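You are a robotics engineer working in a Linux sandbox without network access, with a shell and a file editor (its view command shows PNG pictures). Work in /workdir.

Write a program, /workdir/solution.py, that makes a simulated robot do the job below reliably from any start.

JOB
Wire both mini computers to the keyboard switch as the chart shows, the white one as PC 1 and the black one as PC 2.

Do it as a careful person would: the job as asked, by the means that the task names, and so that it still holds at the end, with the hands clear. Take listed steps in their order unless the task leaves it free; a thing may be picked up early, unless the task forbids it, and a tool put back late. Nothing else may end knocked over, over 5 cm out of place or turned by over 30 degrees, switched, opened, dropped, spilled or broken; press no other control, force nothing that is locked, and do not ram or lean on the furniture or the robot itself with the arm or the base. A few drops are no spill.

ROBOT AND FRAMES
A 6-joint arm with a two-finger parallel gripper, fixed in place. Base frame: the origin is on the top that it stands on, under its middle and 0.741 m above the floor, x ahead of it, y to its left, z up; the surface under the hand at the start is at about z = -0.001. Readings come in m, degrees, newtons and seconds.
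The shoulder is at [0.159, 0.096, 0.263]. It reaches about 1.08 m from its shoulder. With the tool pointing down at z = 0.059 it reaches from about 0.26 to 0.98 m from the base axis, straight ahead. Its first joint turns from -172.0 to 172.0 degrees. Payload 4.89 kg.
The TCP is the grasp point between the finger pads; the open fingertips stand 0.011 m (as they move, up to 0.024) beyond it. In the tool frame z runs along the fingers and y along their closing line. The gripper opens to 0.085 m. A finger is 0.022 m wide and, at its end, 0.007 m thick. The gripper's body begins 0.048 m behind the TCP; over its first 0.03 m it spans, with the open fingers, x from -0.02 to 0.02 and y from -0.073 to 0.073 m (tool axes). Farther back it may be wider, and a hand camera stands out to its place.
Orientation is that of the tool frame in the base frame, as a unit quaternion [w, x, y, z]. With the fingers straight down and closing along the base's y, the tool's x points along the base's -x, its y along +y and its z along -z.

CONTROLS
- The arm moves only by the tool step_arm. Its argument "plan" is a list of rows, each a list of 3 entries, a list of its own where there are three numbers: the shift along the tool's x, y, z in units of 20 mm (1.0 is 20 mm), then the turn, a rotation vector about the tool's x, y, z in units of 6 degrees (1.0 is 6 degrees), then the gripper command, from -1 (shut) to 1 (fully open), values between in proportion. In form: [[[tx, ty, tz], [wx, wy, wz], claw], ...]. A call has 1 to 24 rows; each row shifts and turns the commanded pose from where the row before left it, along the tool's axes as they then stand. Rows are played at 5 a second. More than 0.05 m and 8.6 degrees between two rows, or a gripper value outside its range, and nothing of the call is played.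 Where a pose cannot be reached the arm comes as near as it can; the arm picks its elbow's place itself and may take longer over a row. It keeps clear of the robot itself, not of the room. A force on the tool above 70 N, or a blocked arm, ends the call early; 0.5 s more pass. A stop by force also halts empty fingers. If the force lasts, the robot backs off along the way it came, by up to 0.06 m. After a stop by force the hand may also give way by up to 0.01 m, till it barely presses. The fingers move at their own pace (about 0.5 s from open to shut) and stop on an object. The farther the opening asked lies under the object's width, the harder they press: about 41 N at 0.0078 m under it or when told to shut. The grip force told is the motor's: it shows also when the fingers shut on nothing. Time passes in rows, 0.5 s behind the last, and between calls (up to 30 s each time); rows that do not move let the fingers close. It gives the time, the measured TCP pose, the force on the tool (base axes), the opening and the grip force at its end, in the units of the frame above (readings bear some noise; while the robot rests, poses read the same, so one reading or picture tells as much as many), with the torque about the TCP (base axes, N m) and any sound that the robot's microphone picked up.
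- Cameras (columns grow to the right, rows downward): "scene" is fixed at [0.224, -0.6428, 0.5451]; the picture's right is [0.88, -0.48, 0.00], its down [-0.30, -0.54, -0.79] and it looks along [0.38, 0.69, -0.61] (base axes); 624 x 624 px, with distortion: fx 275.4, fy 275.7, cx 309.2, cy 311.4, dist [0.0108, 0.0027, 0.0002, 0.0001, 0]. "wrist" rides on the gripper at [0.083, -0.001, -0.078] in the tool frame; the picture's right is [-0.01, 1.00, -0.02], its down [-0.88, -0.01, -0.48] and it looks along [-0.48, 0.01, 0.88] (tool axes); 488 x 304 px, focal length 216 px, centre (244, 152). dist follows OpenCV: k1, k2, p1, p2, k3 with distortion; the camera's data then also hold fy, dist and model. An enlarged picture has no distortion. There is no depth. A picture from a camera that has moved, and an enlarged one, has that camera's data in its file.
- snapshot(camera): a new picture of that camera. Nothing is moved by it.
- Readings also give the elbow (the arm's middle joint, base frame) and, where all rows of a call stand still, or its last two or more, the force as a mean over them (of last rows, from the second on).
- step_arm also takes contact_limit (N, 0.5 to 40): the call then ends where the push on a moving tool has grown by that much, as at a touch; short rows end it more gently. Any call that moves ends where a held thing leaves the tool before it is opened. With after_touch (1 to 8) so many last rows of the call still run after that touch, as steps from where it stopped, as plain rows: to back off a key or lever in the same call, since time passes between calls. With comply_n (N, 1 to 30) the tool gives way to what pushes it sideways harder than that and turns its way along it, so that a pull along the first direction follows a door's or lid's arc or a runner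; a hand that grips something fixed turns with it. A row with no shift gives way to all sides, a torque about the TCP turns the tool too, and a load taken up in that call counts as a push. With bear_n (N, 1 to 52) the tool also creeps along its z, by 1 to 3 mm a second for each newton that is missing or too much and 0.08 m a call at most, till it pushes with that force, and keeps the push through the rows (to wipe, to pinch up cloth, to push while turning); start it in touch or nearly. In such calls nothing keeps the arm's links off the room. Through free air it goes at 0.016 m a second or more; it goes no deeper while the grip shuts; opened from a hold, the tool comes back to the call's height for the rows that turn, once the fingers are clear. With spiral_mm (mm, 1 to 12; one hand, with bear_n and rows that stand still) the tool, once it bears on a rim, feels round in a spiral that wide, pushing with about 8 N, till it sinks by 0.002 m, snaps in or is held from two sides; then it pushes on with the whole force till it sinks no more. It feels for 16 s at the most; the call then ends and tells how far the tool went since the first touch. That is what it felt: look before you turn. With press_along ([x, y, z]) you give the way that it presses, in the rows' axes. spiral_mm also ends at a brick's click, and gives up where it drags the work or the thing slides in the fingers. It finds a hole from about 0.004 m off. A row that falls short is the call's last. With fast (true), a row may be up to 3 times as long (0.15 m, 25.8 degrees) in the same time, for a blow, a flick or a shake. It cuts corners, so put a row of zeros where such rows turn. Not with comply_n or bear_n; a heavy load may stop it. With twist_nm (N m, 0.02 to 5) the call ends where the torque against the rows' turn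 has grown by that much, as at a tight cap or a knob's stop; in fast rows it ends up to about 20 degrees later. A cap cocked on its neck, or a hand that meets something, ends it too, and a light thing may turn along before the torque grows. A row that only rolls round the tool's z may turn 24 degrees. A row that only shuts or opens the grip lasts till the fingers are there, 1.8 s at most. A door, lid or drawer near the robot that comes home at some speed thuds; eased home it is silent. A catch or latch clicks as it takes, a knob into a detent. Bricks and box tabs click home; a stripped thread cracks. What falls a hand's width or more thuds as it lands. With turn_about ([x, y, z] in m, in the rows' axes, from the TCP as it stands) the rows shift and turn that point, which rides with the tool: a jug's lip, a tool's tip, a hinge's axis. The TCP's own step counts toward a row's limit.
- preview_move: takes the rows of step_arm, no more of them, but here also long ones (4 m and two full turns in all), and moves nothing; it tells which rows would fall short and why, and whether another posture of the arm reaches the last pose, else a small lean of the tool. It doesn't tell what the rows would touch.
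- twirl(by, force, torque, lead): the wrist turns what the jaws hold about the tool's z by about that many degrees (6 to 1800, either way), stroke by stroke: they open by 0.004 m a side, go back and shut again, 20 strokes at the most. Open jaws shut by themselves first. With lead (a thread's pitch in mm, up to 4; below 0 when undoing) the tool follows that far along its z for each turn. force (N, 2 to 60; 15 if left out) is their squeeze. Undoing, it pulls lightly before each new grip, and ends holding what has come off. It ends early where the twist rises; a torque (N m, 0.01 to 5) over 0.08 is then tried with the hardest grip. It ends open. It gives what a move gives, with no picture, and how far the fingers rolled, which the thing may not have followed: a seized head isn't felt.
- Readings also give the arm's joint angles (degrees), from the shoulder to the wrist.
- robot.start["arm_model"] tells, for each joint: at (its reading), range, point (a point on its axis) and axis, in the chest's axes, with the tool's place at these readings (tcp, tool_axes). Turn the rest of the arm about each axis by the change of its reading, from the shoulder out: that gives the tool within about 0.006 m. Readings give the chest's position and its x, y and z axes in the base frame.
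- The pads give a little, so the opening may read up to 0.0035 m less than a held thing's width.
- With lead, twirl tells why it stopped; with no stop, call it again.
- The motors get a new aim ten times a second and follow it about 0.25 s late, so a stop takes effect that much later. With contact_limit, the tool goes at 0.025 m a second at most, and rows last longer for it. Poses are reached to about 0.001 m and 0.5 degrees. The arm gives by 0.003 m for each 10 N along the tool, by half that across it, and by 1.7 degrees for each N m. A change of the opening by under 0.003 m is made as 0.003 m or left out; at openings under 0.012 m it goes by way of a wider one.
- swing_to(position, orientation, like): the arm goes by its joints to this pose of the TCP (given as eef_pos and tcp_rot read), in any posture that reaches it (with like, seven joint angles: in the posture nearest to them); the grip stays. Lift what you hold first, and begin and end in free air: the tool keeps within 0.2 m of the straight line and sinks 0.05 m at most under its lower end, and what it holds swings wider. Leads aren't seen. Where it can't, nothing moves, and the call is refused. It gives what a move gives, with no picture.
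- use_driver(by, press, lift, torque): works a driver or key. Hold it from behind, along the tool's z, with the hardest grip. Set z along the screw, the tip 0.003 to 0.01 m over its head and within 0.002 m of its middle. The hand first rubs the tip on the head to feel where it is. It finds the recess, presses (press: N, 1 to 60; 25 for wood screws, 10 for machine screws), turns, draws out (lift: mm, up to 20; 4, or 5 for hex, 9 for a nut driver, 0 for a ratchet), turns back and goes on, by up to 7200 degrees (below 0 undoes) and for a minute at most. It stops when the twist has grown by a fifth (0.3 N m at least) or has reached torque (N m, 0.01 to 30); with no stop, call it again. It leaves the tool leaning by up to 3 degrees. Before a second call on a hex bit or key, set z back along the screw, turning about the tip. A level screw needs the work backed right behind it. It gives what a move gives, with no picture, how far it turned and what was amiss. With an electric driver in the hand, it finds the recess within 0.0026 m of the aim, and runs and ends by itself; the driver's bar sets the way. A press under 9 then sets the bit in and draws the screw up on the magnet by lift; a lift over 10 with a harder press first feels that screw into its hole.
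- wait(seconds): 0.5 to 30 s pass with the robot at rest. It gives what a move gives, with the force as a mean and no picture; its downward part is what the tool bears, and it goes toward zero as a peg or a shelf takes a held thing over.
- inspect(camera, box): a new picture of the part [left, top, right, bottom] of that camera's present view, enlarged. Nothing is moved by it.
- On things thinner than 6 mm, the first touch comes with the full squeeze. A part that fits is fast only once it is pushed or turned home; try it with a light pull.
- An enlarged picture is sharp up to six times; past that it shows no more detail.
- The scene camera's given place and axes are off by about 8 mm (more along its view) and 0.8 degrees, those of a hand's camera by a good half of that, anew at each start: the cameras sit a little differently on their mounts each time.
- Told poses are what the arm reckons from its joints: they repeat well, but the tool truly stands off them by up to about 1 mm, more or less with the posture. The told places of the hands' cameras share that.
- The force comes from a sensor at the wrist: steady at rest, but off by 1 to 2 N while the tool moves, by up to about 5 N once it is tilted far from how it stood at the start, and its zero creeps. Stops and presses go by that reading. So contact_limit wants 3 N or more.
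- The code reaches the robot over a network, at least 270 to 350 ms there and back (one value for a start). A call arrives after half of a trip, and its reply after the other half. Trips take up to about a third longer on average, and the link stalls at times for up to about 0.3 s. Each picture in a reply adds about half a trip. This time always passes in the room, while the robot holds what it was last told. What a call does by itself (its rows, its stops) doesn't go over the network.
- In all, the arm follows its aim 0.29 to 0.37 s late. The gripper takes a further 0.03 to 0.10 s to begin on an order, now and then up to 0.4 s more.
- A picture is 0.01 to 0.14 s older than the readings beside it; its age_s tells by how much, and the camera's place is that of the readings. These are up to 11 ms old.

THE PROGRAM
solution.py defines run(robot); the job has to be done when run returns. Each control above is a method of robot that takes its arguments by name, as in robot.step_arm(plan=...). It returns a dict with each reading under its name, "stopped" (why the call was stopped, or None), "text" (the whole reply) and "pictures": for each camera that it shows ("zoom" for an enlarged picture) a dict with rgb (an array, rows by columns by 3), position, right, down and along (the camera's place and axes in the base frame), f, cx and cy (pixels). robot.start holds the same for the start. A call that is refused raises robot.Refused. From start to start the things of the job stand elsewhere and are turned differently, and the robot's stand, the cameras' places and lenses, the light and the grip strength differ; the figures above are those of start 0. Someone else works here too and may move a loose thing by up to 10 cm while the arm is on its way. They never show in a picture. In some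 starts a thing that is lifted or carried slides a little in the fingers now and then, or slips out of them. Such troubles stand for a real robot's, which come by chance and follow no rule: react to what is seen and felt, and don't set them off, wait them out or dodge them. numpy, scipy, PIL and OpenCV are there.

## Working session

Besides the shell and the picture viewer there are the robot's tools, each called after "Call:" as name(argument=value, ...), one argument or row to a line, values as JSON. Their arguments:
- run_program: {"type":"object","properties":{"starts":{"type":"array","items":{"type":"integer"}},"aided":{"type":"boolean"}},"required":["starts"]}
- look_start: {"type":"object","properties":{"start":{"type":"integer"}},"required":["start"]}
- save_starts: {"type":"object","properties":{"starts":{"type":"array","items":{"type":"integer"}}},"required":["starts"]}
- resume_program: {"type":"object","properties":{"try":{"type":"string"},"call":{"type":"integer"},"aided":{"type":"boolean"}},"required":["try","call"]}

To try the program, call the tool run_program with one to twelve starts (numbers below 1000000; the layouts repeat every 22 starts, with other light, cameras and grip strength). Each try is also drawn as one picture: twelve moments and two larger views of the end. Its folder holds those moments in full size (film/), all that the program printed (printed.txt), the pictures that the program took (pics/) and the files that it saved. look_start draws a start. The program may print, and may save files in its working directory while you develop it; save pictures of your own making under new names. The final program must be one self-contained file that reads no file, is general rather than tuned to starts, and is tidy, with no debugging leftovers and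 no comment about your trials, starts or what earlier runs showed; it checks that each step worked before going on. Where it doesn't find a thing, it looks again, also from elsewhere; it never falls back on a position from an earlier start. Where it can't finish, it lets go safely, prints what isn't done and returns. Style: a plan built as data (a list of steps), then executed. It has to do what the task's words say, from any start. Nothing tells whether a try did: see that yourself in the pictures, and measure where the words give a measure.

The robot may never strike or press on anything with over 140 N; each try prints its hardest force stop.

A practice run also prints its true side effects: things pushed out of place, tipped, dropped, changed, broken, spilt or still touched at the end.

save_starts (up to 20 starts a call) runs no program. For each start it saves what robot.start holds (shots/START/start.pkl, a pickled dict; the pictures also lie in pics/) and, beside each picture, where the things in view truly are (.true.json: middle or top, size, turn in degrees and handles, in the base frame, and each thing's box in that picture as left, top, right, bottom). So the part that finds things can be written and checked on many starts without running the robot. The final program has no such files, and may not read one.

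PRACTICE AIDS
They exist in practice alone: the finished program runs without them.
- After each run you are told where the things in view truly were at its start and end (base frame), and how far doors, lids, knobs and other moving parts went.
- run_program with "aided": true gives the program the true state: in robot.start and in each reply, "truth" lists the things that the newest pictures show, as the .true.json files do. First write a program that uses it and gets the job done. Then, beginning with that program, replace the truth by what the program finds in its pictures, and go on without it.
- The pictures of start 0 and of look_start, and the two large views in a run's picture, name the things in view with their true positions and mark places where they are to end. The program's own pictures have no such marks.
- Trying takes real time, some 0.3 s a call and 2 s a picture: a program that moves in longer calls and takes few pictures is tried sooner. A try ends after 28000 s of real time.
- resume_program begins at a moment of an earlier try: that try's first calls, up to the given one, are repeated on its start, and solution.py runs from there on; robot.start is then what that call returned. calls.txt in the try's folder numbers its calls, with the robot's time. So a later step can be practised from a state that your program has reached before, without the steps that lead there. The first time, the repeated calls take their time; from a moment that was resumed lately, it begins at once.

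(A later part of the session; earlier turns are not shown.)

Call:
run_program(
  starts=[0],
  aided=true,
)

```text
start 0: the program ran to its end; ended at 343 s after 207 calls; force stops 0; side effects: none; picture: runs/010_start0/film.png
truly, at the start (base frame, m): red video lead middle [0.207, -0.296, 0.001]; red video plug middle [0.273, -0.165, 0.005], turned -43.0 degrees; red video plug middle [0.301, -0.269, 0.005], turned -14.0 degrees; blue usb lead middle [0.373, -0.242, 0.001]; blue usb plug middle [0.328, -0.122, 0.004], turned 10.0 degrees; blue usb plug middle [0.418, -0.127, 0.004], turned -16.0 degrees; red video lead middle [0.542, -0.248, 0.003]; red video plug middle [0.505, -0.127, 0.005], turned -12.0 degrees; red video plug middle [0.59, -0.138, 0.005], turned 4.0 degrees; blue usb lead middle [0.638, -0.323, 0.001]; blue usb plug middle [0.584, -0.196, 0.004], turned 12.0 degrees; blue usb plug middle [0.731, -0.224, 0.004], turned -26.0 degrees; wiring chart middle [0.471, 0.137, 0.13], turned -3.0 degrees
truly, at the end (base frame, m): red video lead middle [0.19, -0.221, 0.011]; red video plug middle [0.267, -0.155, 0.005], turned -56.0 degrees; red video plug middle [0.207, -0.1, 0.038], turned -1.0 degrees; blue usb lead middle [0.373, -0.242, 0.001]; blue usb plug middle [0.328, -0.122, 0.004], turned 10.0 degrees; blue usb plug middle [0.418, -0.127, 0.004], turned -16.0 degrees; red video lead middle [0.544, -0.272, 0.003]; red video plug middle [0.489, -0.174, 0.005], turned -4.0 degrees; red video plug middle [0.589, -0.138, 0.005], turned -1.0 degrees; blue usb lead middle [0.64, -0.323, 0.001]; blue usb plug middle [0.584, -0.196, 0.004], turned 11.0 degrees; blue usb plug middle [0.731, -0.223, 0.004], turned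 -25.0 degrees
  [128] stopped: stopped in row 3: it sank and bears again, or is held from two sides; the commanded pose i [-1.3, -1.5, 0.5]
  [163] stopped: stopped in row 3: it sank and bears again, or is held from two sides; the commanded pose i [-0.9, -1.3, 1.0]
real 547 cpu 1
```

```bash
cd /workdir; cat runs/010_start0/out.txt | tr -s ' ' | sed 's/array//g'
```

```text
park (True, ' 8.1/1,0.4,6.4 6.3/3,3.2,13.8 4.6/2,2.3,-0.3 4.1/6,-4.3,-9.1 2.3/8,2.1,6.8 0.4/8,-0.3,3.2*', ([-0. , 0.3, 2.1]), 0.0195)
diag (([-14., -1., 1.]), -2.0, 88, [0.031, 0.043], 0.0224) [-2.4 -0.4 0.7]
10 (([-31., 0., 1.]), -2.0, 88, [0.031, 0.043], 0.0224)
white 0.0335847153930531 (([-55., -0., -0.]), -2.0, 88, [0.03, 0.043], 0.0224)
(False, ' 8.2/1,-0.1,-0.3 7.0/1,0.9,3.5 5.2/1,0.0,2.9 4.0/5,-4.5,13.0 3.8/10,-0.3,0.2 3.3/16,0.5,-1.8 2.8/19,3.1,-2.4 2.3/23,2.6,-5.0 0.9/24,1.7,-2.1 0.7/31,1.5,0.0', ([-0. , 0.5, 0.8]), 0.0224) (([-15., -1., 2.]), 0.0, 84, [0.031, 0.046], 0.0224)
{'dz': 1.2} (True, ' 8.2/0,1.4,9.7 6.7/2,-2.2,-8.0 5.8/4,2.0,9.0 5.4/10,-1.6,-1.7 2.7/9,-1.7,-2.5 2.6/14,0.5,-2.1 -0.1/13,0.6,0.2*', ([ 0. , -0.1, 0.5]), 0.0195) (([-13., -0., 1.]), -3.0, 88, [0.031, 0.043], 0.0195)
{'dz': -1.2} (True, ' 8.4/1,-0.3,6.9 6.5/5,-7.8,-9.1 6.1/6,-1.0,0.2 4.9/8,6.7,13.0 2.2/9,0.1,0.4 2.1/14,-0.4,-0.2 -0.2/14,0.5,0.7*', ([ 0. , -0.2, 1.2]), 0.0195) (([-14., -1., -0.]), -3.0, 92, [0.029, 0.042], 0.0195)
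{'dy': -1.6} (True, ' 8.0/1,-1.0,-0.2 7.5/5,0.3,0.1 6.0/7,2.7,2.7 5.4/11,3.5,-0.1 2.3/10,2.0,2.2 2.1/14,0.5,-0.2 -0.5/13,0.2,0.0*', ([-0. , 0.8, 0.5]), 0.0195) (([-13., -0., -0.]), -3.0, 91, [0.03, 0.042], 0.0195)
{'dy': 2.5, 'dz': 1} {'stopped': 'stopped in row 3: it sank and bears again, or is held from two sides; the commanded pose is now the measured one', 'time': 218.9, 'eef_pos': [0.4931, -0.1172, 0.0569], 'tcp_rot': [0.053, 0.724, 0.685, -0.055], 'force': [-1.3, -1.5, 0.5], 'mean force': [-0.31, -11.24, 1.15], 'moment': [0.1, -0.08, -0.01], 'opening': 0.0195, 'gripper_force': 40.8, "joints allow a turn about the tool's z of": [110.0, -240.0], 'the tool went since the first touch': [0.0035, 0.0066, 0.0016], 'stopped in row 3': 'it sank and bears again, or is held from two sides; the commanded pose is now the measured one'} [ 0.68608779 0.69039843 -2.1 ] (([-18., -1., 3.]), -3.0, 83, [0.031, 0.047], 0.0195)
 again (True, ' 7.8/-0,0.0,-2.8 6.9/3,0.5,-2.8 5.6/6,-0.1,-1.4 5.0/10,-1.3,-1.5 3.1/11,-0.2,-1.5 3.0/15,0.3,-1.8 -0.9/10,0.1,1.1*', ([ 0. , -0.1, -1.1]), 0.0195)
{'dz': -2.5} {'stopped': 'stopped in row 3: it sank and bears again, or is held from two sides; the commanded pose is now the measured one', 'time': 276.6, 'eef_pos': [0.4928, -0.1161, 0.0547], 'tcp_rot': [0.037, 0.726, 0.686, -0.025], 'force': [-0.9, -1.3, 1.0], 'mean force': [-0.28, -10.1, 1.62], 'moment': [0.1, -0.02, 0.01], 'opening': 0.0195, 'gripper_force': 40.7, "joints allow a turn about the tool's z of": [110.0, -230.0], 'the tool went since the first touch': [0.0004, 0.0059, 0.0016], 'stopped in row 3': 'it sank and bears again, or is held from two sides; the commanded pose is now the measured one'} [-0.39513522 0.32851886 0.1 ] (([-16., -1., 1.]), -3.0, 89, [0.031, 0.043], 0.0195)
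 again (True, ' 8.3/-0,0.0,-0.4 6.6/2,-0.3,-0.3 5.3/2,0.6,-0.2 4.4/10,-1.5,0.2 2.7/10,-0.7,-0.2 2.6/15,1.3,-0.5 -1.2/9,-1.1,-0.4*', ([ 0. , -0.2, -0.2]), 0.0195)
cord (([ 1., 0., 40.]), -28.0, 90, [0.039, 0.049], 0.0067)
```

```bash
cd /workdir; ls dev runs; cat dev/p1_base.py dev/p2_arm.py
```

```text
dev:
cal0.pkl
cal0b.pkl
e1.py
e2.py
e3.py
e4.py
e5.py
e6.py
e7.py
geo.py
mont.py
p1_base.py
p2_arm.py
p3_camera.py
p4_devices.py
shim.py
sol.py
t1.py
t2.py
t3.py
t4.py
t5.py
xlib.py
xlib2.py

runs:
002_start3
003_start0
004_start0
005_start0
006_start0
007_start0
007_start1
007_start2
007_start3
007_start4
007_start5
007_start6
007_start7
007_start8
007_start9
008_start0
009_start0
010_start0
"""Wire a white and a black mini computer to a keyboard switch.

The hand camera is calibrated on the switch's lettering, the eight sockets are
triangulated and the four leads are traced.  From that a list of steps (one
plug, one socket each) is built and executed.  Lengths are in metres, forces in
newtons and angles in degrees.
"""
import itertools
from dataclasses import dataclass, field

import cv2
import numpy as np
from scipy import ndimage, optimize, special
from scipy.spatial.transform import Rotation

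UP = np.array([0.0, 0.0, 1.0])
MM = 0.001


class Failed(Exception):
    """Something that was tried did not work."""


# ---------------------------------------------------------------- geometry

def unit(vector):
    return vector / np.linalg.norm(vector, axis=-1, keepdims=True)


def wrap(angle):
    return (angle + 180.0) % 360.0 - 180.0


def toward(heading):
    return np.array([np.cos(np.radians(heading)), np.sin(np.radians(heading)), 0.0])


def heading_of(vector):
    return np.degrees(np.arctan2(vector[1], vector[0]))


def turn(rotation_vector):
    return Rotation.from_rotvec(rotation_vector, degrees=True).as_matrix()


def turn_between(first, second):
    """Rotation vector, in the first axes, that leads to the second axes."""
    return Rotation.from_matrix(first.T @ second).as_rotvec(degrees=True)


def level_axes(heading):
    """Axes with x along the heading and z up."""
    return turn(UP * heading)


def tool_axes(heading, lean):
    """Fingers down, camera side toward the heading, wrist leaning back from it."""
    return level_axes(heading) @ turn([0, -lean, 0]) @ np.diag([1.0, -1.0, -1.0])


def box_corners(low, high):
    return np.array(list(itertools.product(*zip(low, high))), float)


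def box_distance(points, low, high):
    """Signed distance from points to an axis-aligned box."""
    excess = np.maximum(np.asarray(low) - points, points - np.asarray(high))
    return np.linalg.norm(np.maximum(excess, 0), axis=-1) + np.minimum(excess.max(-1), 0)


@dataclass(eq=False)
class Pose:
    place: np.ndarray
    axes: np.ndarray

    def out(self, points):
        """Points of this frame, in its parent frame."""
        return self.place + np.asarray(points) @ self.axes.T

    def into(self, points):
        return (np.asarray(points) - self.place) @ self.axes

    def __matmul__(self, other):
        return Pose(self.out(other.place), self.axes @ other.axes)

    def inverse(self):
        return Pose(-self.place @ self.axes, self.axes.T)

    def shifted(self, shift):
        return Pose(self.place + shift, self.axes)

    @property
    def heading(self):
        return heading_of(self.axes[:, 0])


# --------------------------------------------------------------------- arm

FULL_OPENING = 0.085
FINGER_END = 0.024
FINGER_HALF_WIDTH = 0.011
FINGER_THICKNESS = 0.007
MOUNTING_PLATE = ((-0.16, -0.22, 0.06), (0.15, 0.13, 0.10))
WRIST_TO_COLUMN = 0.15


def hand_spheres(opening):
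    """Rows of x, y, z, radius in the tool frame that fill the hand above its fingertips."""
    rows = [(0.078, 0, -0.088, 0.024), (0.052, 0, -0.108, 0.012)]
    rows += [(0, 0, z, 0.042) for z in (-0.125, -0.155, -0.185)]
    rows += [(-0.046, y, z, 0.013) for y in (-0.008, 0.008) for z in (-0.082, -0.11)]
    for side, x in itertools.product((-1, 1), (-0.008, 0.008)):
        pad = opening / 2
        knuckle, crank = np.array([pad + 0.018, -0.022]), np.array([0.054, -0.069])
        rows += [(x, side * (pad + 0.0035), z, 0.0035) for z in (0.012, 0.0, -0.01)]
        rows += [(x / 4, side * (pad + 0.009), z, 0.005) for z in (0.01, -0.004)]
        rows += [(x, side * y, z, 0.01) for y, z in np.linspace(knuckle, crank, 5)]
        rows += [(x, side * 0.018, z, 0.012) for z in (-0.03, -0.055, -0.08)]
    return np.array(rows)


class Kinematics:
    """The arm with its elbow up.  A posture is: first joint, the wrist's distance
    and height from the shoulder, and the three wrist angles."""

    def __init__(self, start):
        model = start["arm_model"]
        point, axis = np.array(model["point"]), np.array(model["axis"])
        self.root = point[0] + start["chest position"]
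        self.offset = (point[5] - point[0]) @ axis[1]
        self.upper = np.linalg.norm(np.cross(point[3] - point[1], axis[1]))
        self.fore = np.linalg.norm(np.cross(point[4] - point[3], axis[1]))
        self.wrist = abs((point[6] - point[5]) @ axis[5])
        self.hand = (model["tcp"] - point[5]) @ axis[6]
        self.roll_limit = model["range"][6][1]

    def posture(self, pose):
        along = pose.axes[:, 2]
        centre = pose.place - self.hand * along - self.root
        sine = self.offset / max(np.hypot(*centre[:2]), self.offset)
        first = heading_of(centre) - np.degrees(np.arcsin(sine))
        out, side = toward(first), toward(first + 90)
        link = unit(np.cross(along, side))
        wrist = centre - self.wrist * link
        return np.array([first, wrist @ out, wrist[2], heading_of([link @ out, link[2]]),
                         np.degrees(np.arcsin(along @ side)),
                         heading_of([-link @ pose.axes[:, 0], link @ pose.axes[:, 1]])])

    def pose(self, posture):
        first, distance, height, pitch, sway, roll = posture
        axes = tool_axes(first, pitch) @ turn([sway, 0, 0])
        place = (self.root + distance * toward(first) + self.offset * toward(first + 90)
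                 + height * UP + self.wrist * axes[:, 0] + self.hand * axes[:, 2])
        return Pose(place, axes @ turn([0, 0, roll + 180]))

    def reach_margin(self, posture):
        _, distance, height, _, _, roll = posture
        return min(np.hypot(max(distance, 0), max(height - 0.02, 0)) - WRIST_TO_COLUMN,
                   self.upper + self.fore - 0.012 - np.hypot(distance, height),
                   (self.roll_limit - 3 - abs(roll)) * 0.01)

    def link_spheres(self, posture):
        first, distance, height, pitch, _, _ = posture
        out, side = toward(first), self.offset * toward(first + 90)
        span = np.hypot(distance, height)
        cosine = (span ** 2 + self.upper ** 2 - self.fore ** 2) / (2 * span * self.upper)
        rise = np.arctan2(height, distance) + np.arccos(np.clip(cosine, -1, 1))
        elbow = self.upper * (np.cos(rise) * out + np.sin(rise) * UP)
        wrist = distance * out + height * UP
        centre = wrist + side + self.wrist * tool_axes(first, pitch)[:, 0]
        places = np.vstack([np.linspace(side + elbow / 4, side + elbow, 5),
                            np.linspace(elbow, wrist, 6), wrist + side, centre])
        return np.column_stack([places + self.root, np.full(len(places), 0.055)])


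class Arm:
    """Keeps the commanded pose, knows the obstacles and moves between them."""

    def __init__(self, robot):
        self.robot = robot
        self.model = Kinematics(robot.start)
        self.obstacles = {"plate": (Pose(np.zeros(3), np.eye(3)), *MOUNTING_PLATE)}
        self.claw = 1.0
        self.heard = []
        self.note(robot.start)
        self.aim = self.pose

    def note(self, reply):
        w, x, y, z = reply["tcp_rot"]
        self.pose = Pose(np.array(reply["eef_pos"]), Rotation.from_quat([x, y, z, w]).as_matrix())
        self.force = np.array(reply["force"])
        self.opening = reply["opening"]
        if reply.get("heard"):
            self.heard.append(str(reply["heard"]))

    def clearance(self, pose, opening=None):
        """Least room that arm and hand have at a pose; below zero it cannot be taken."""
        posture = self.model.posture(pose)
        hand = hand_spheres(self.opening if opening is None else opening)
        hand[:, :3] = pose.out(hand[:, :3])
        spheres = np.vstack([hand, self.model.link_spheres(posture)])
        column = hand[:, :3] - self.model.root
        column[:, 2] = np.maximum(column[:, 2] - 0.02, 0)
        rooms = [self.model.reach_margin(posture),
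                 (np.linalg.norm(column, axis=1) - hand[:, 3]).min() - 0.076]
        for frame, low, high in self.obstacles.values():
            rooms.append((box_distance(frame.into(spheres[:, :3]), low, high) - spheres[:, 3]).min())
        return min(rooms)

    def rows(self, poses):
        return [[(here.into(there.place) / 0.02).tolist(),
                 (turn_between(here.axes, there.axes) / 6).tolist(), self.claw]
                for here, there in zip([self.aim] + poses, poses)]

    def follow(self, poses, **options):
        """Goes through the poses; returns False if a force or a block ended it early."""
        for index in range(0, len(poses), 24):
            part = poses[index:index + 24]
            reply = self.robot.step_arm(plan=self.rows(part), **options)
            self.note(reply)
            if reply["stopped"]:
                self.aim = self.pose
                return False
            self.aim = part[-1]
        return True

    def line(self, start, goal, step):
        swing = turn_between(start.axes, goal.axes)
        shift = goal.place - start.place
        count = int(max(np.linalg.norm(shift) / step, np.linalg.norm(swing) / 7)) + 1
        return [Pose(start.place + part * shift, start.axes @ turn(part * swing))
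                for part in np.arange(1, count + 1) / count]

    def arc(self, start, goal, step):
        """Poses from start to goal along which the posture changes evenly."""
        ends = self.model.posture(start), self.model.posture(goal)
        rough = [self.model.pose(posture) for posture in np.linspace(*ends, 9)]
        rate = max(max(np.linalg.norm(b.place - a.place) / step,
                       np.linalg.norm(turn_between(a.axes, b.axes)) / 7)
                   for a, b in zip(rough, rough[1:]))
        between = np.linspace(*ends, int(8 * rate) + 2)[1:-1]
        return [self.model.pose(posture) for posture in between] + [goal]

    def route(self, goal, step):
        """The lowest way to the goal that keeps clear, or None."""
        needed = min(0.01, self.clearance(self.aim) - 2 * MM, self.clearance(goal) - 2 * MM)
        lowest = min(self.aim.place[2], goal.place[2])
        for height in lowest + np.array([0, 0.03, 0.06, 0.1, 0.15, 0.22, 0.3]):
            start, end = (pose.shifted(UP * max(height - pose.place[2], 0))
                          for pose in (self.aim, goal))
            poses = self.arc(start, end, step)
            if start.place[2] > self.aim.place[2]:
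                poses = self.line(self.aim, start, step) + poses
            if end.place[2] > goal.place[2]:
                poses += self.line(end, goal, step)
            if all(self.clearance(pose) >= needed for pose in poses):
                return poses
        return None

    def travel(self, goal, step=0.035):
        poses = self.route(goal, step)
        if poses is None:
            raise Failed("no clear way for the arm")
        if not self.follow(poses) or np.linalg.norm(self.pose.place - goal.place) > 0.01:
            raise Failed("the arm did not get through")

    def slide(self, goal, step=0.01, **options):
        return self.follow(self.line(self.aim, goal, step), **options)

    def grip(self, opening):
        self.claw = float(np.clip(2 * opening / FULL_OPENING - 1, -1, 1))
        self.follow([self.aim])

    def rest(self):
        self.note(self.robot.wait(seconds=0.5))
```

```bash
cd /workdir; cat dev/p3_camera.py dev/p4_devices.py
```

```text
# ------------------------------------------------------------------ camera

SIGHT_ANGLE = 17.0


class View:
    """A picture and the camera that took it.  The mount error (shift, rotation
    vector) is shared by all views of a camera and improves with calibration."""

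    def __init__(self, picture, mount_error=np.zeros(6)):
        self.rgb = np.asarray(picture["rgb"], np.float32)
        axes = np.column_stack([picture[name] for name in ("right", "down", "along")])
        self.told = Pose(np.array(picture["position"]), Rotation.from_matrix(axes).as_matrix())
        self.focal = picture["f"]
        self.middle = np.array([picture["cx"], picture["cy"]]) - 0.5
        self.size = np.array(self.rgb.shape[1::-1])
        self.mount_error = mount_error

    @property
    def camera(self):
        return self.told @ Pose(self.mount_error[:3], turn(self.mount_error[3:]))

    def project(self, points):
        seen = self.camera.into(points)
        return self.middle + self.focal * seen[..., :2] / np.maximum(seen[..., 2:], 1e-3)

    def on_level(self, pixels, height):
        """Where the rays through the pixels meet a level plane."""
        camera = self.camera
        flat = (pixels - self.middle) / self.focal
        rays = np.column_stack([flat, np.ones(len(flat))]) @ camera.axes.T
        return camera.place + rays * (height - camera.place[2]) / np.minimum(rays[:, 2:], -1e-3)

    def shows(self, points):
        pixels = self.project(points)
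        return np.all((pixels >= 0) & (pixels <= self.size - 1), axis=-1)

    def sample(self, image, points):
        """Values of an image of this view at a grid of points in space."""
        pixels = self.project(points).astype(np.float32)
        return cv2.remap(image, pixels[..., 0], pixels[..., 1], cv2.INTER_LINEAR)

    def grey(self):
        return self.rgb @ np.float32([0.3, 0.59, 0.11])

    def tint(self, colour):
        """How strongly each pixel has a colour, once the light's cast is taken out."""
        sparse = self.rgb[::3, ::3].reshape(-1, 3) + 1
        level = sparse.mean(1, keepdims=True)
        lit = level[:, 0] >= np.median(level)
        red, green, blue = np.moveaxis(self.rgb / np.median((sparse / level)[lit], axis=0), 2, 0)
        excess = {"red": red - green - np.maximum(green - blue, 0),
                  "blue": blue - red,
                  "orange": np.minimum(red, 1.25 * green) - blue}[colour]
        return excess / (red + green + blue + 20)


def plane_grid(middle, right, down, width, height, pitch):
    """Points of a picture that is laid flat on a plane."""
    across, along = (np.arange(-round(size / pitch / 2), round(size / pitch / 2) + 1) * pitch
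                     for size in (width, height))
    return middle + across[None, :, None] * right + along[:, None, None] * down


def best_match(image, template):
    """Correlation and (row, column) of the template's middle where it fits best."""
    _, score, _, (column, row) = cv2.minMaxLoc(
        cv2.matchTemplate(image, template, cv2.TM_CCOEFF_NORMED))
    return score, (row + template.shape[0] // 2, column + template.shape[1] // 2)


class HandCamera:
    def __init__(self, robot, arm):
        self.robot = robot
        self.arm = arm
        self.mount_error = np.zeros(6)
        self.finder = View(robot.start["pictures"]["wrist"], self.mount_error)
        self.mount = arm.pose.inverse() @ self.finder.told

    def viewpoint(self, target, heading, slant, distance, sight=SIGHT_ANGLE):
        """Tool pose that sees the target past the fingers, slant degrees off the vertical."""
        axes = tool_axes(heading, slant + sight)
        place = target - distance * tool_axes(heading, slant)[:, 2]
        return Pose(place - axes @ self.mount.place, axes)

    def face(self, target, heading, slant, distance, sight=SIGHT_ANGLE):
        """Goes to the free viewpoint that is most like the one asked for."""
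        changes = itertools.product((0, 15, -15, 30, -30, 50, -50, 80, -80),
                                    (0, 10, -10, 20, -20), (0, 0.03, 0.06, 0.1, 0.16))
        for swing, tilt, back in sorted(changes, key=lambda c: abs(c[0]) + 2 * abs(c[1]) + 400 * c[2]):
            pose = self.viewpoint(target, heading + swing, slant + tilt, distance + back, sight)
            if self.arm.clearance(pose) > 0.015 and self.arm.route(pose, 0.035):
                self.arm.travel(pose)
                self.arm.rest()
                return
        raise Failed("no free viewpoint")

    def picture(self, points=None):
        """The whole view, or the part of it that holds the points, enlarged."""
        size = self.finder.size
        low, high = np.zeros(2), size
        if points is not None:
            self.finder.told = self.arm.pose @ self.mount
            pixels = self.finder.project(points)
            half = size / 2 * np.clip((np.ptp(pixels, axis=0) / size).max(), 1 / 6, 1)
            middle = np.clip((pixels.min(0) + pixels.max(0)) / 2, half, size - half)
            low, high = middle - half, middle + half
        reply = self.robot.inspect(camera="wrist", box=[int(round(edge)) for edge in (*low, *high)])
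        return View(reply["pictures"]["zoom"], self.mount_error)


# ----------------------------------------------------------------- devices
# Nominal measures in mm; the scale of the whole set is measured.  The bench
# frame lies on the table under the middle of the switch's front: x along the
# fronts, y into the sockets.

SOCKET_HEIGHT = 40
SWITCH_HEIGHT = 80
PORT_PAIRS = ((-276, -228), (-78, -32), (32, 78), (228, 276))
CASES = (((-313, 0, 0), (-191, 118, 72)), ((-104, 0, 0), (104, 98, 80)),
         ((191, 0, 0), (313, 118, 72)))
HOLES = {"red": (15.15, 5.6), "blue": (13.2, 5.6)}
RIM = 0.67
SWITCH_TITLE = (("P", -86.5, -69.1), ("C", -67.2, -47.6), ("1", -37.2, -22.4),
                ("P", 23.4, 40.8), ("C", 42.7, 62.3), ("2", 71.9, 86.9))
TITLE_MIDDLES = np.array([(x, y, SWITCH_HEIGHT) for x, y in (
    (-78.9, 25.4), (-58.3, 23.5), (-30.1, 22.3), (30.6, 25.4), (51.2, 23.5), (79.4, 22.9))])
TITLE_MIDDLE = (0, 23.3, SWITCH_HEIGHT)
TITLE_HEIGHT = 21
LABELS = {"red": (("V", -16.3, -9.2), ("I", -8.5, -6.9), ("D", -5.6, 0.9), ("E", 2.1, 8.0),
                  ("O", 8.8, 16.3)),
          "blue": (("U", -11.1, -4.5), ("S", -3.5, 3.1), ("B", 4.3, 11.2))}
LABEL_HEIGHT = 7.7
LABEL_ABOVE_SOCKET = 14.2
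TITLE_VIEWS = ((0, 0, 0.26, 12), (-55, 22, 0.24, 17), (55, 22, 0.24, 17), (0, -10, 0.17, 24))
SWITCH_VIEWS = ((30, 50, 0.23), (0, 62, 0.25), (-25, 48, 0.23))
COMPUTER_VIEWS = ((25, 50, 0.22), (0, 58, 0.23), (0, 25, 0.2))


@dataclass(eq=False)
class Socket:
    device: str
    colour: str
    pose: Pose

    def __str__(self):
        return f"the {'video' if self.colour == 'red' else 'USB'} socket of {self.device}"


@dataclass
class Bench:
    frame: Pose
    scale: float
    sockets: list = field(default_factory=list)

    def at(self, nominal):
        return self.frame.out(np.asarray(nominal) * self.scale * MM)

    @property
    def inward(self):
        return self.frame.heading + 90

    def cases(self):
        return [np.array(case) * self.scale * MM for case in CASES]

    def obstacles(self):
        """The cases, the table, and the room behind them that chart and wall may take."""
        boxes = self.cases() + [((-2, -2, -1), (2, 2, 0)), ((-2, 0.32, 0), (2, 1, 2)),
                                ((-0.3, 0.1, 0), (0.3, 0.4, 0.1)),
                                ((-0.3, 0.14, 0), (0.3, 0.4, 0.2)),
                                ((-0.3, 0.19, 0), (0.3, 0.4, 0.29))]
        return {index: (self.frame, *box) for index, box in enumerate(boxes)}

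    @classmethod
    def through(cls, nominal, measured):
        """The level bench that brings nominal points closest to where they were measured."""
        model, seen = ((points[:, 0] + 1j * points[:, 1]) for points in (nominal * MM, measured))
        model = model - model.mean()
        factor = np.vdot(model, seen - seen.mean()) / np.vdot(model, model)
        axes = level_axes(np.angle(factor, deg=True))
        origin = measured.mean(0) - axes @ nominal.mean(0) * abs(factor) * MM
        return cls(Pose(origin, axes), abs(factor))


def draw_letters(canvas, letters, row, height, pitch):
    """Draws bold capitals, each between its left and right edge, about the middle column."""
    for letter, left, right in letters:
        glyph = np.zeros((140, 140), np.uint8)
        cv2.putText(glyph, letter, (20, 115), cv2.FONT_HERSHEY_SIMPLEX, 4, 255, 20)
        x, y, wide, high = cv2.boundingRect(glyph)
        first, last = (round(canvas.shape[1] / 2 + edge / pitch) for edge in (left, right))
        top, bottom = (round(row + 0.5 + side * height / pitch / 2) for side in (-1, 1))
        canvas[top:bottom, first:last] = cv2.resize(
            glyph[y:y + high, x:x + wide], (last - first, bottom - top),
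            interpolation=cv2.INTER_AREA) / 255


def find_title(view):
    """A rough bench from the orange 'PC 1 | PC 2' on the switch's top, or None."""
    pitch = 2
    title = np.zeros((111, 111), np.float32)
    draw_letters(title, SWITCH_TITLE, 55, TITLE_HEIGHT, pitch)
    title[45:66, 55] = 0.7
    title = cv2.GaussianBlur(title, (0, 0), 1.0)
    under = np.append(view.camera.place[:2], SWITCH_HEIGHT * MM)
    grid = plane_grid(under, toward(0), toward(-90), 1.1, 1.1, pitch * MM)
    orange = view.sample(np.clip(view.tint("orange") - 0.05, 0, 0.15), grid)
    orange[::2, ::2] += 0.004
    found = []
    for heading, scale in itertools.product(range(0, 360, 4), (0.88, 0.94, 1.0, 1.06)):
        pattern = cv2.warpAffine(title, cv2.getRotationMatrix2D((55, 55), heading, scale), (111, 111))
        found.append((*best_match(orange, pattern), heading, scale))
    score, cell, heading, scale = max(found)
    if score < 0.55:
        return None
    axes = level_axes(heading)
    return Bench(Pose(grid[cell] - axes @ TITLE_MIDDLE * scale * MM, axes), scale)


def title_marks(view, bench):
    """Pixels of the middles of those title letters that show whole, by letter index."""
    pitch = 0.25
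    right, inward, _ = bench.frame.axes.T
    grid = plane_grid(bench.at(TITLE_MIDDLE), right, -inward, 0.25, 0.1, pitch * bench.scale * MM)
    orange = view.sample(view.tint("orange"), grid)
    title = np.zeros((111, 741), np.float32)
    draw_letters(title, SWITCH_TITLE, 55, TITLE_HEIGHT, pitch)
    score, cell = best_match(cv2.GaussianBlur(np.clip(orange, 0, None), (0, 0), 5),
                             cv2.GaussianBlur(title, (0, 0), 5))
    if score < 0.45:
        return {}
    peak = cv2.dilate(cv2.GaussianBlur(orange, (0, 0), 2), np.ones((25, 25), np.uint8))
    count, _, stats, middles = cv2.connectedComponentsWithStats(
        np.uint8(orange > np.maximum(0.45 * peak, 0.04)))
    expected = bench.at(TITLE_MIDDLES) + grid[cell] - bench.at(TITLE_MIDDLE)
    marks = {}
    for blob in range(1, count):
        wide, high = stats[blob, 2:4] * pitch
        place = grid[0, 0] + (right * middles[blob, 0] - inward * middles[blob, 1]) * pitch * bench.scale * MM
        misses = np.linalg.norm(expected - place, axis=1)
        _, left, right_edge = SWITCH_TITLE[misses.argmin()]
        if misses.min() < 8 * MM and abs(high - TITLE_HEIGHT) < 3 and abs(wide - right_edge + left) < 3:
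            marks[int(misses.argmin())] = view.project(place)
    return marks


def soft_box(x, y, width, height, blur):
    return ((special.erf((x + width / 2) / blur) - special.erf((x - width / 2) / blur))
            * (special.erf((y + height / 2) / blur) - special.erf((y - height / 2) / blur)) / 4)


def read_socket(view, bench, place):
    """Finds a socket near a place by its label and rim.

    Returns its pixel, the colour of lead that the label asks for and whether the
    case is lighter than the lettering; None if it does not show."""
    pitch, size = 0.25, bench.scale * MM
    right, grey = bench.frame.axes[:, 0], view.grey()
    above = UP * LABEL_ABOVE_SOCKET * size
    grid = plane_grid(place + above, right, -UP, 54 * size, 28 * size, pitch * size)
    image = view.sample(grey, grid)
    found = []
    for colour, light in itertools.product(LABELS, (False, True)):
        label = np.zeros((41, 145), np.float32)
        draw_letters(label, LABELS[colour], 20, LABEL_HEIGHT, pitch)
        label = cv2.GaussianBlur(label, (0, 0), 1.2)
        found.append((*best_match(image, -label if light else label), colour, light))
    score, cell, colour, light = max(found)
    middle = grid[cell] - above
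    grid = plane_grid(middle, right, -UP, 21 * size, 11 * size, 0.15 * size)
    if score < 0.55 or not view.shows(grid).all():
        return None
    values = view.sample(grey, grid).ravel()
    x, y = (((grid - middle) @ axis).ravel() / size for axis in (right, UP))
    width, height = HOLES[colour]

    def misfit(guess):
        across, upward, blur = x - guess[0], y - guess[1], guess[2]
        parts = np.column_stack([np.ones_like(x), x, y, soft_box(across, upward, width, height, blur),
                                 soft_box(across, upward, width + 2 * RIM, height + 2 * RIM, blur)])
        return parts @ np.linalg.lstsq(parts, values, rcond=None)[0] - values

    fit = optimize.least_squares(misfit, [0, 0, 0.4], bounds=([-2, -2, 0.1], [2, 2, 1.2]))
    if fit.fun.var() > 0.5 * values.var() or np.abs(fit.x[:2]).max() > 1.2:
        return None
    return view.project(middle + (fit.x[0] * right + fit.x[1] * UP) * size), colour, light


def adjust(camera, sightings, guesses):
    """Solves for the hand camera's mount error and the sighted points together.

    A sighting is (view, point index, pixel, weight)."""
    by_view = {}
    for view, *rest in sightings:
        by_view.setdefault(view, []).append(rest)
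    groups = [(view, *map(np.array, zip(*rows))) for view, rows in by_view.items()]

    def misfit(values):
        camera.mount_error[:] = values[:6]
        points = values[6:].reshape(-1, 3)
        parts = [values[:3] * 0.02, values[3:6] * 0.0002, (points - guesses).ravel() * 0.003]
        for view, indices, pixels, weights in groups:
            distances = np.linalg.norm(points[indices] - view.told.place, axis=1)
            parts.append(((view.project(points[indices]) - pixels)
                          * (weights * distances / view.focal)[:, None]).ravel())
        return np.concatenate(parts) / MM

    fit = optimize.least_squares(misfit, np.append(camera.mount_error, guesses), x_scale="jac",
                                 loss="soft_l1", f_scale=0.15, max_nfev=40)
    misfit(fit.x)
    return fit.x[6:].reshape(-1, 3)


def search_bearings(robot):
    """Bearings at which to look for the switch: first where the scene camera sees red."""
    view = View(robot.start["pictures"]["scene"])
    pixels = np.argwhere(view.tint("red") > 0.07)[:, ::-1]
    places = view.on_level(pixels, 0.0)
    places = places[np.linalg.norm(places, axis=1) < 0.95]
    if len(places) < 20:
        places = np.array([robot.start["eef_pos"]])
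    first = heading_of(unit(places).mean(0))
    bearings = [wrap(first + change) for change in (0, -25, 25, -60, 60, -100, 100)]
    return [bearing for bearing in bearings if -80 < bearing < 150]


def find_switch(robot, arm, camera):
    arm.slide(arm.aim.shifted(UP * max(0.38 - arm.aim.place[2], 0)), 0.03)
    for bearing in search_bearings(robot):
        for swing in (90, 150):
            arm.travel(Pose(0.5 * toward(bearing - 8) + 0.38 * UP, tool_axes(bearing + swing, 10)))
            bench = find_title(camera.picture())
            if bench is not None:
                return bench
    raise Failed("the keyboard switch was not found")


class BenchSurvey:
    """Collects sightings of the title letters and the sockets, and solves for them."""

    LETTERS = len(TITLE_MIDDLES)
    NOMINAL = np.vstack([TITLE_MIDDLES, [(x, 0, SOCKET_HEIGHT) for x in np.ravel(PORT_PAIRS)]])

    def __init__(self, arm, camera, bench):
        self.arm, self.camera, self.bench = arm, camera, bench
        self.title_views = []
        self.socket_views = []
        self.readings = {}
        self.points = bench.at(self.NOMINAL)
        arm.obstacles.update(bench.obstacles())

    def shoot_title(self):
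        corners = box_corners((-105, -5, SWITCH_HEIGHT), (105, 52, SWITCH_HEIGHT))
        self.title_views.append(self.camera.picture(self.bench.at(corners)))

    def look_at_title(self, swing, *viewpoint):
        self.camera.face(self.bench.at(TITLE_MIDDLE), self.bench.inward + swing, *viewpoint)
        self.shoot_title()

    def look_at_ports(self, pairs, swing, *viewpoint):
        middle = np.mean([PORT_PAIRS[pair] for pair in pairs])
        self.camera.face(self.bench.at((middle, 0, SOCKET_HEIGHT + 12)),
                         self.bench.inward + swing, *viewpoint)
        for pair in pairs:
            left, right = PORT_PAIRS[pair]
            corners = box_corners((left - 25, 0, 28), (right + 25, 0, 66))
            self.socket_views.append((self.camera.picture(self.bench.at(corners)), pair))

    def solve(self):
        sightings = [(view, index, pixel, 0.4) for view in self.title_views
                     for index, pixel in title_marks(view, self.bench).items()]
        self.readings = {index: [] for index in range(self.LETTERS, len(self.NOMINAL))}
        for (view, pair), side in itertools.product(self.socket_views, (0, 1)):
            index = self.LETTERS + 2 * pair + side
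            reading = read_socket(view, self.bench, self.points[index])
            if reading is not None:
                sightings.append((view, index, reading[0], 1.0))
                self.readings[index].append(reading[1:])
        counts = np.bincount([sighting[1] for sighting in sightings], minlength=len(self.NOMINAL))
        fixed = counts >= 2
        if fixed.sum() < 3:
            raise Failed("the switch's lettering could not be measured")
        self.points = adjust(self.camera, sightings, self.points)
        self.bench = Bench.through(self.NOMINAL[fixed], self.points[fixed])
        self.points[~fixed] = self.bench.at(self.NOMINAL[~fixed])
        self.arm.obstacles.update(self.bench.obstacles())

    def unsure_pairs(self):
        return sorted({(index - self.LETTERS) // 2 for index, readings in self.readings.items()
                       if len(readings) < 2 or len(set(readings)) > 1})

    def run(self):
        for viewpoint in TITLE_VIEWS:
            self.look_at_title(*viewpoint)
        self.solve()
        for viewpoint in SWITCH_VIEWS:
            self.look_at_ports((1, 2), *viewpoint)
            self.shoot_title()
        self.solve()
        for pair, viewpoint in itertools.product((0, 3), COMPUTER_VIEWS):
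            self.look_at_ports((pair,), *viewpoint)
        self.solve()
        for viewpoint in ((15, 40, 0.2), (-20, 45, 0.22), (40, 55, 0.25)):
            for pair in self.unsure_pairs():
                self.look_at_ports((pair,), *viewpoint)
                self.solve()
        self.name_sockets()
        return self.bench

    def name_sockets(self):
        for index, readings in self.readings.items():
            if len(readings) < 2:
                raise Failed("a socket was not found")
            colour, light = max(readings, key=readings.count)
            computer = "the white computer" if light else "the black computer"
            device = {1: "PC 1", 2: "PC 2"}.get((index - self.LETTERS) // 2, computer)
            pose = Pose(self.points[index], level_axes(self.bench.inward))
            self.bench.sockets.append(Socket(device, colour, pose))
        if len({str(socket) for socket in self.bench.sockets}) < len(self.readings):
            raise Failed("the sockets could not be told apart")
```

```bash
cd /workdir; cat dev/shim.py dev/e5.py dev/e7.py dev/mont.py
```

```text
# ---- development only
import pickle, time, traceback
class Spy:
    def __init__(s, robot):
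        s._r=robot; s.start=robot.start; s.Refused=robot.Refused; s.log=[('start',{},robot.start)]; s.truth=robot.start.get('truth')
    def __getattr__(s, name):
        f=getattr(s._r,name)
        def call(**kw):
            o=f(**kw); s.log.append((name,kw,o))
            if o.get('truth'): s.truth=o['truth']
            if o.get('stopped'): print('  [%d] stopped:'%(len(s.log)-1),o['stopped'][:90],o.get('force'))
            if o.get('heard'): print('  [%d] heard:'%(len(s.log)-1),o['heard'])
            return o
        return call
np.set_printoptions(suppress=True,linewidth=200)
_run=run
def run(robot):
    global SPY
    SPY=Spy(robot); t=time.time(); c=time.process_time()
    try: _run(SPY)
    except Exception: traceback.print_exc(file=__import__('sys').stdout)
    pickle.dump(SPY.log,open('log.pkl','wb')); print('real %.0f cpu %.0f'%(time.time()-t,time.process_time()-c))
def run(robot):
    arm=Arm(robot); camera=HandCamera(robot,arm)
    bench=find_switch(robot,arm,camera); rough=bench
    sv=BenchSurvey(arm,camera,bench); bench=sv.run()
    out=open('out.txt','w')
    print('rough err',np.round(bench.frame.into(rough.frame.place)*1000),round(wrap(rough.frame.heading-bench.frame.heading),1),'bench',np.round(bench.frame.place,4),round(bench.frame.heading,2),round(bench.scale,4),'root',np.round(bench.frame.into(arm.model.root),3),'mount',np.round(camera.mount_error*[1e3,1e3,1e3,1,1,1],2),[len(r) for r in sv.readings.values()],file=out)
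    print(np.round((bench.frame.into(sv.points)-sv.NOMINAL*bench.scale*MM).T*1000,2),file=out)
    for x,y in ((0.2,-0.1),(0.2,-0.24),(-0.18,-0.24),(-0.18,-0.1)):
        camera.face(bench.frame.out([x,y,0]),bench.inward,0,0.34); camera.picture()
    camera.face(bench.frame.out([0,-0.17,0]),bench.inward,5,0.5); camera.picture()
    s=bench.sockets[0]
    arm.travel(Pose(s.pose.out([-0.1,-0.12,0.08]),tool_axes(bench.inward,40))); arm.grip(0.02)
    for roll in (0,4,8,15):
        line=''
        for lean in range(10,75,5):
            axes=level_axes(bench.inward)@turn([roll,0,0])@tool_axes(0,lean)
            P=Pose(s.pose.out([-0.016,0,0])-axes[:,2]*0.02,axes)
            o=robot.preview_move(plan=arm.rows([P])); t=o['text']
            line+=' %d:%s%.0f'%(lean,'OK' if 'every' in t else 'alt' if 'another' in t else 'no',arm.clearance(P)*1000)
        print(roll,line,file=out)
    out.close()
    pickle.dump((bench.frame.place,bench.frame.axes,bench.scale,sv.points,camera.mount_error),open('bench.pkl','wb'))
def run(robot):
    arm=Arm(robot); camera=HandCamera(robot,arm); out=open('out.txt','w')
    S=Pose(np.array([0.391,-0.0955,0.0361]),level_axes(86.75)); n=S.axes[:,0]
    def grasp(lean,T=0.0112):
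        ax=tool_axes(0,lean); l=np.radians(lean)
        return Pose(np.array([0.008*np.sin(l)-0.001,0,-T/2+0.0003+0.011*np.sin(l)])-ax[:,2]*0.024,ax)
    def pick(plug):
        arm.grip(0.032); arm.travel((plug@G).shifted(UP*0.07)); arm.slide(plug@G); arm.grip(0); arm.slide((plug@G).shifted(UP*0.06-n*0.02)); arm.travel(at(0.04))
    def at(gap,dy=0,dz=0,roll=0,pitch=0,yaw=0):
        tip=S@Pose(np.array([0.0084-gap,dy*MM,dz*MM]),turn([roll,pitch,yaw]))
        return tip@Pose(np.array([-0.0224,0,0]),np.eye(3))@G
    def tru():
        camera.picture((arm.pose@G.inverse()).out(box_corners((-.03,-.02,0),(.03,.02,0))))
        P=(arm.pose@G.inverse()).place
        t=min([t for t in SPY.truth if 'plug' in t['name']],key=lambda t:np.linalg.norm(t['centre']-P)); return np.round(S.into(t['centre'])*1000),t['yaw'],t['tilt'],t['foot_top_z'],arm.opening
    def push(**k):
        arm.slide(at(0.013,**k),0.004); arm.heard.clear(); tr=''; arm.rest(); F0=arm.force; c=np.zeros(3)
        for g in range(8,-14,-2):
            P=at(g*MM,**k).shifted(c); arm.follow(arm.line(arm.aim,P,0.0011)+[P]*3); gap=(at(0,**k).place-arm.pose.place)@n*1000; Fv=(arm.force-F0)@S.axes; F=-Fv[0]
            c=c+S.axes@(Fv*[0,1,1])*0.1*MM
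            tr+=' %.1f/%.0f,%.1f,%.1f%s'%(gap,F,Fv[1],Fv[2],'*' if arm.heard else '')
            if arm.heard or F>30 or (F>14 and gap>5.8): break
        return bool(arm.heard),tr,np.round(c@S.axes*1000,1),arm.opening
    def pull(**k):
        Fs=[]
        for g in range(0,17,2): arm.slide(at(g*MM,**k),0.0021); Fs.append(round(arm.force@n))
        return max(Fs)
    G=grasp(15); pick(Pose(np.array([0.301,-0.269,0.0046]),level_axes(76)))
    print('park',push(),file=out); arm.slide(at(0)); arm.grip(0.034); arm.slide(at(0).shifted(UP*0.03))
    ax=turn([28,0,0])@tool_axes(0,20); G=Pose(np.array([0.001,0,0])-ax[:,2]*0.016,ax)
    arm.slide(at(0).shifted(UP*0.03)); arm.slide(at(0),0.005); arm.grip(0); print('diag',tru(),arm.force,file=out); print(pull(),tru(),file=out)
    arm.slide(at(0.05))
    S=Pose(np.array([0.2066,-0.0845,0.0361]),level_axes(86.75))
    arm.travel(at(0.04)); print('white',arm.clearance(at(0)),tru(),file=out); print(push(),tru(),file=out)
    arm.slide(at(0)); arm.grip(0.034); arm.slide(at(0).shifted(-at(0).axes[:,2]*0.05))
    S=Pose(np.array([0.4933,-0.1015,0.0361]),level_axes(86.75))
    G=grasp(0); pick(Pose(np.array([0.505,-0.127,0.0046]),level_axes(78)))
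    for k in (dict(dz=1.2),dict(dz=-1.2),dict(dy=-1.6),dict(dy=2.5,dz=1,sp=1),dict(dz=-2.5,sp=1)):
        if k.pop('sp',0):
            arm.slide(at(0.012,**k),0.004); arm.slide(at(0.009,**k),0.004); arm.heard.clear()
            o=robot.step_arm(plan=arm.rows([arm.aim]*3),bear_n=22,spiral_mm=4,press_along=(n@arm.aim.axes).tolist()); arm.note(o); arm.aim=arm.pose
            print(k,{a:b for a,b in o.items() if a not in('text','truth','pictures','elbow','chest axes','chest position','joint angles')},(at(0).place-arm.pose.place)@S.axes*1000,tru(),file=out)
        else: print(k,push(**k),tru(),file=out,flush=True)
        if not arm.heard:
            pull(**k); r=push(); print('    again',r,file=out)
            if not r[0]: break
        arm.slide(at(0)); arm.grip(0.03); arm.slide(at(0)); arm.grip(0); pull()
    arm.slide(at(0.06,dz=-30)); arm.grip(0.03); arm.slide(at(0.06,dz=30))
    plug=Pose(np.array([0.731,-0.224,0.0037]),level_axes(64)); G=grasp(0,0.0093).shifted([-0.025,0,0])
    arm.grip(0.02); arm.travel((plug@G).shifted(UP*0.05)); arm.slide(plug@G); arm.grip(0); arm.slide((plug@G).shifted(UP*0.04)); S=plug; print('cord',tru(),file=out)
    arm.slide(plug@G); arm.grip(0.02); arm.slide((plug@G).shifted(UP*0.04))
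    out.close()
import sys, numpy as np
from PIL import Image, ImageDraw
def mont(ims, cols, out='/tmp/a.png', scale=1, labels=None):
    ims=[Image.open(i).convert('RGB') if isinstance(i,str) else Image.fromarray(np.clip(i,0,255).astype(np.uint8)).convert('RGB') for i in ims]
    ims=[i.resize((int(i.width*scale),int(i.height*scale)),Image.LANCZOS) for i in ims]
    w=max(i.width for i in ims);h=max(i.height for i in ims)
    W=Image.new('RGB',(w*cols,h*((len(ims)+cols-1)//cols)))
    for k,i in enumerate(ims):
        if labels: ImageDraw.Draw(i).text((2,2),str(labels[k]),fill=(255,255,0))
        W.paste(i,((k%cols)*w,(k//cols)*h))
    W.save(out)
if __name__=='__main__':
    mont(sys.argv[3:],int(sys.argv[1]),scale=float(sys.argv[2]))
```

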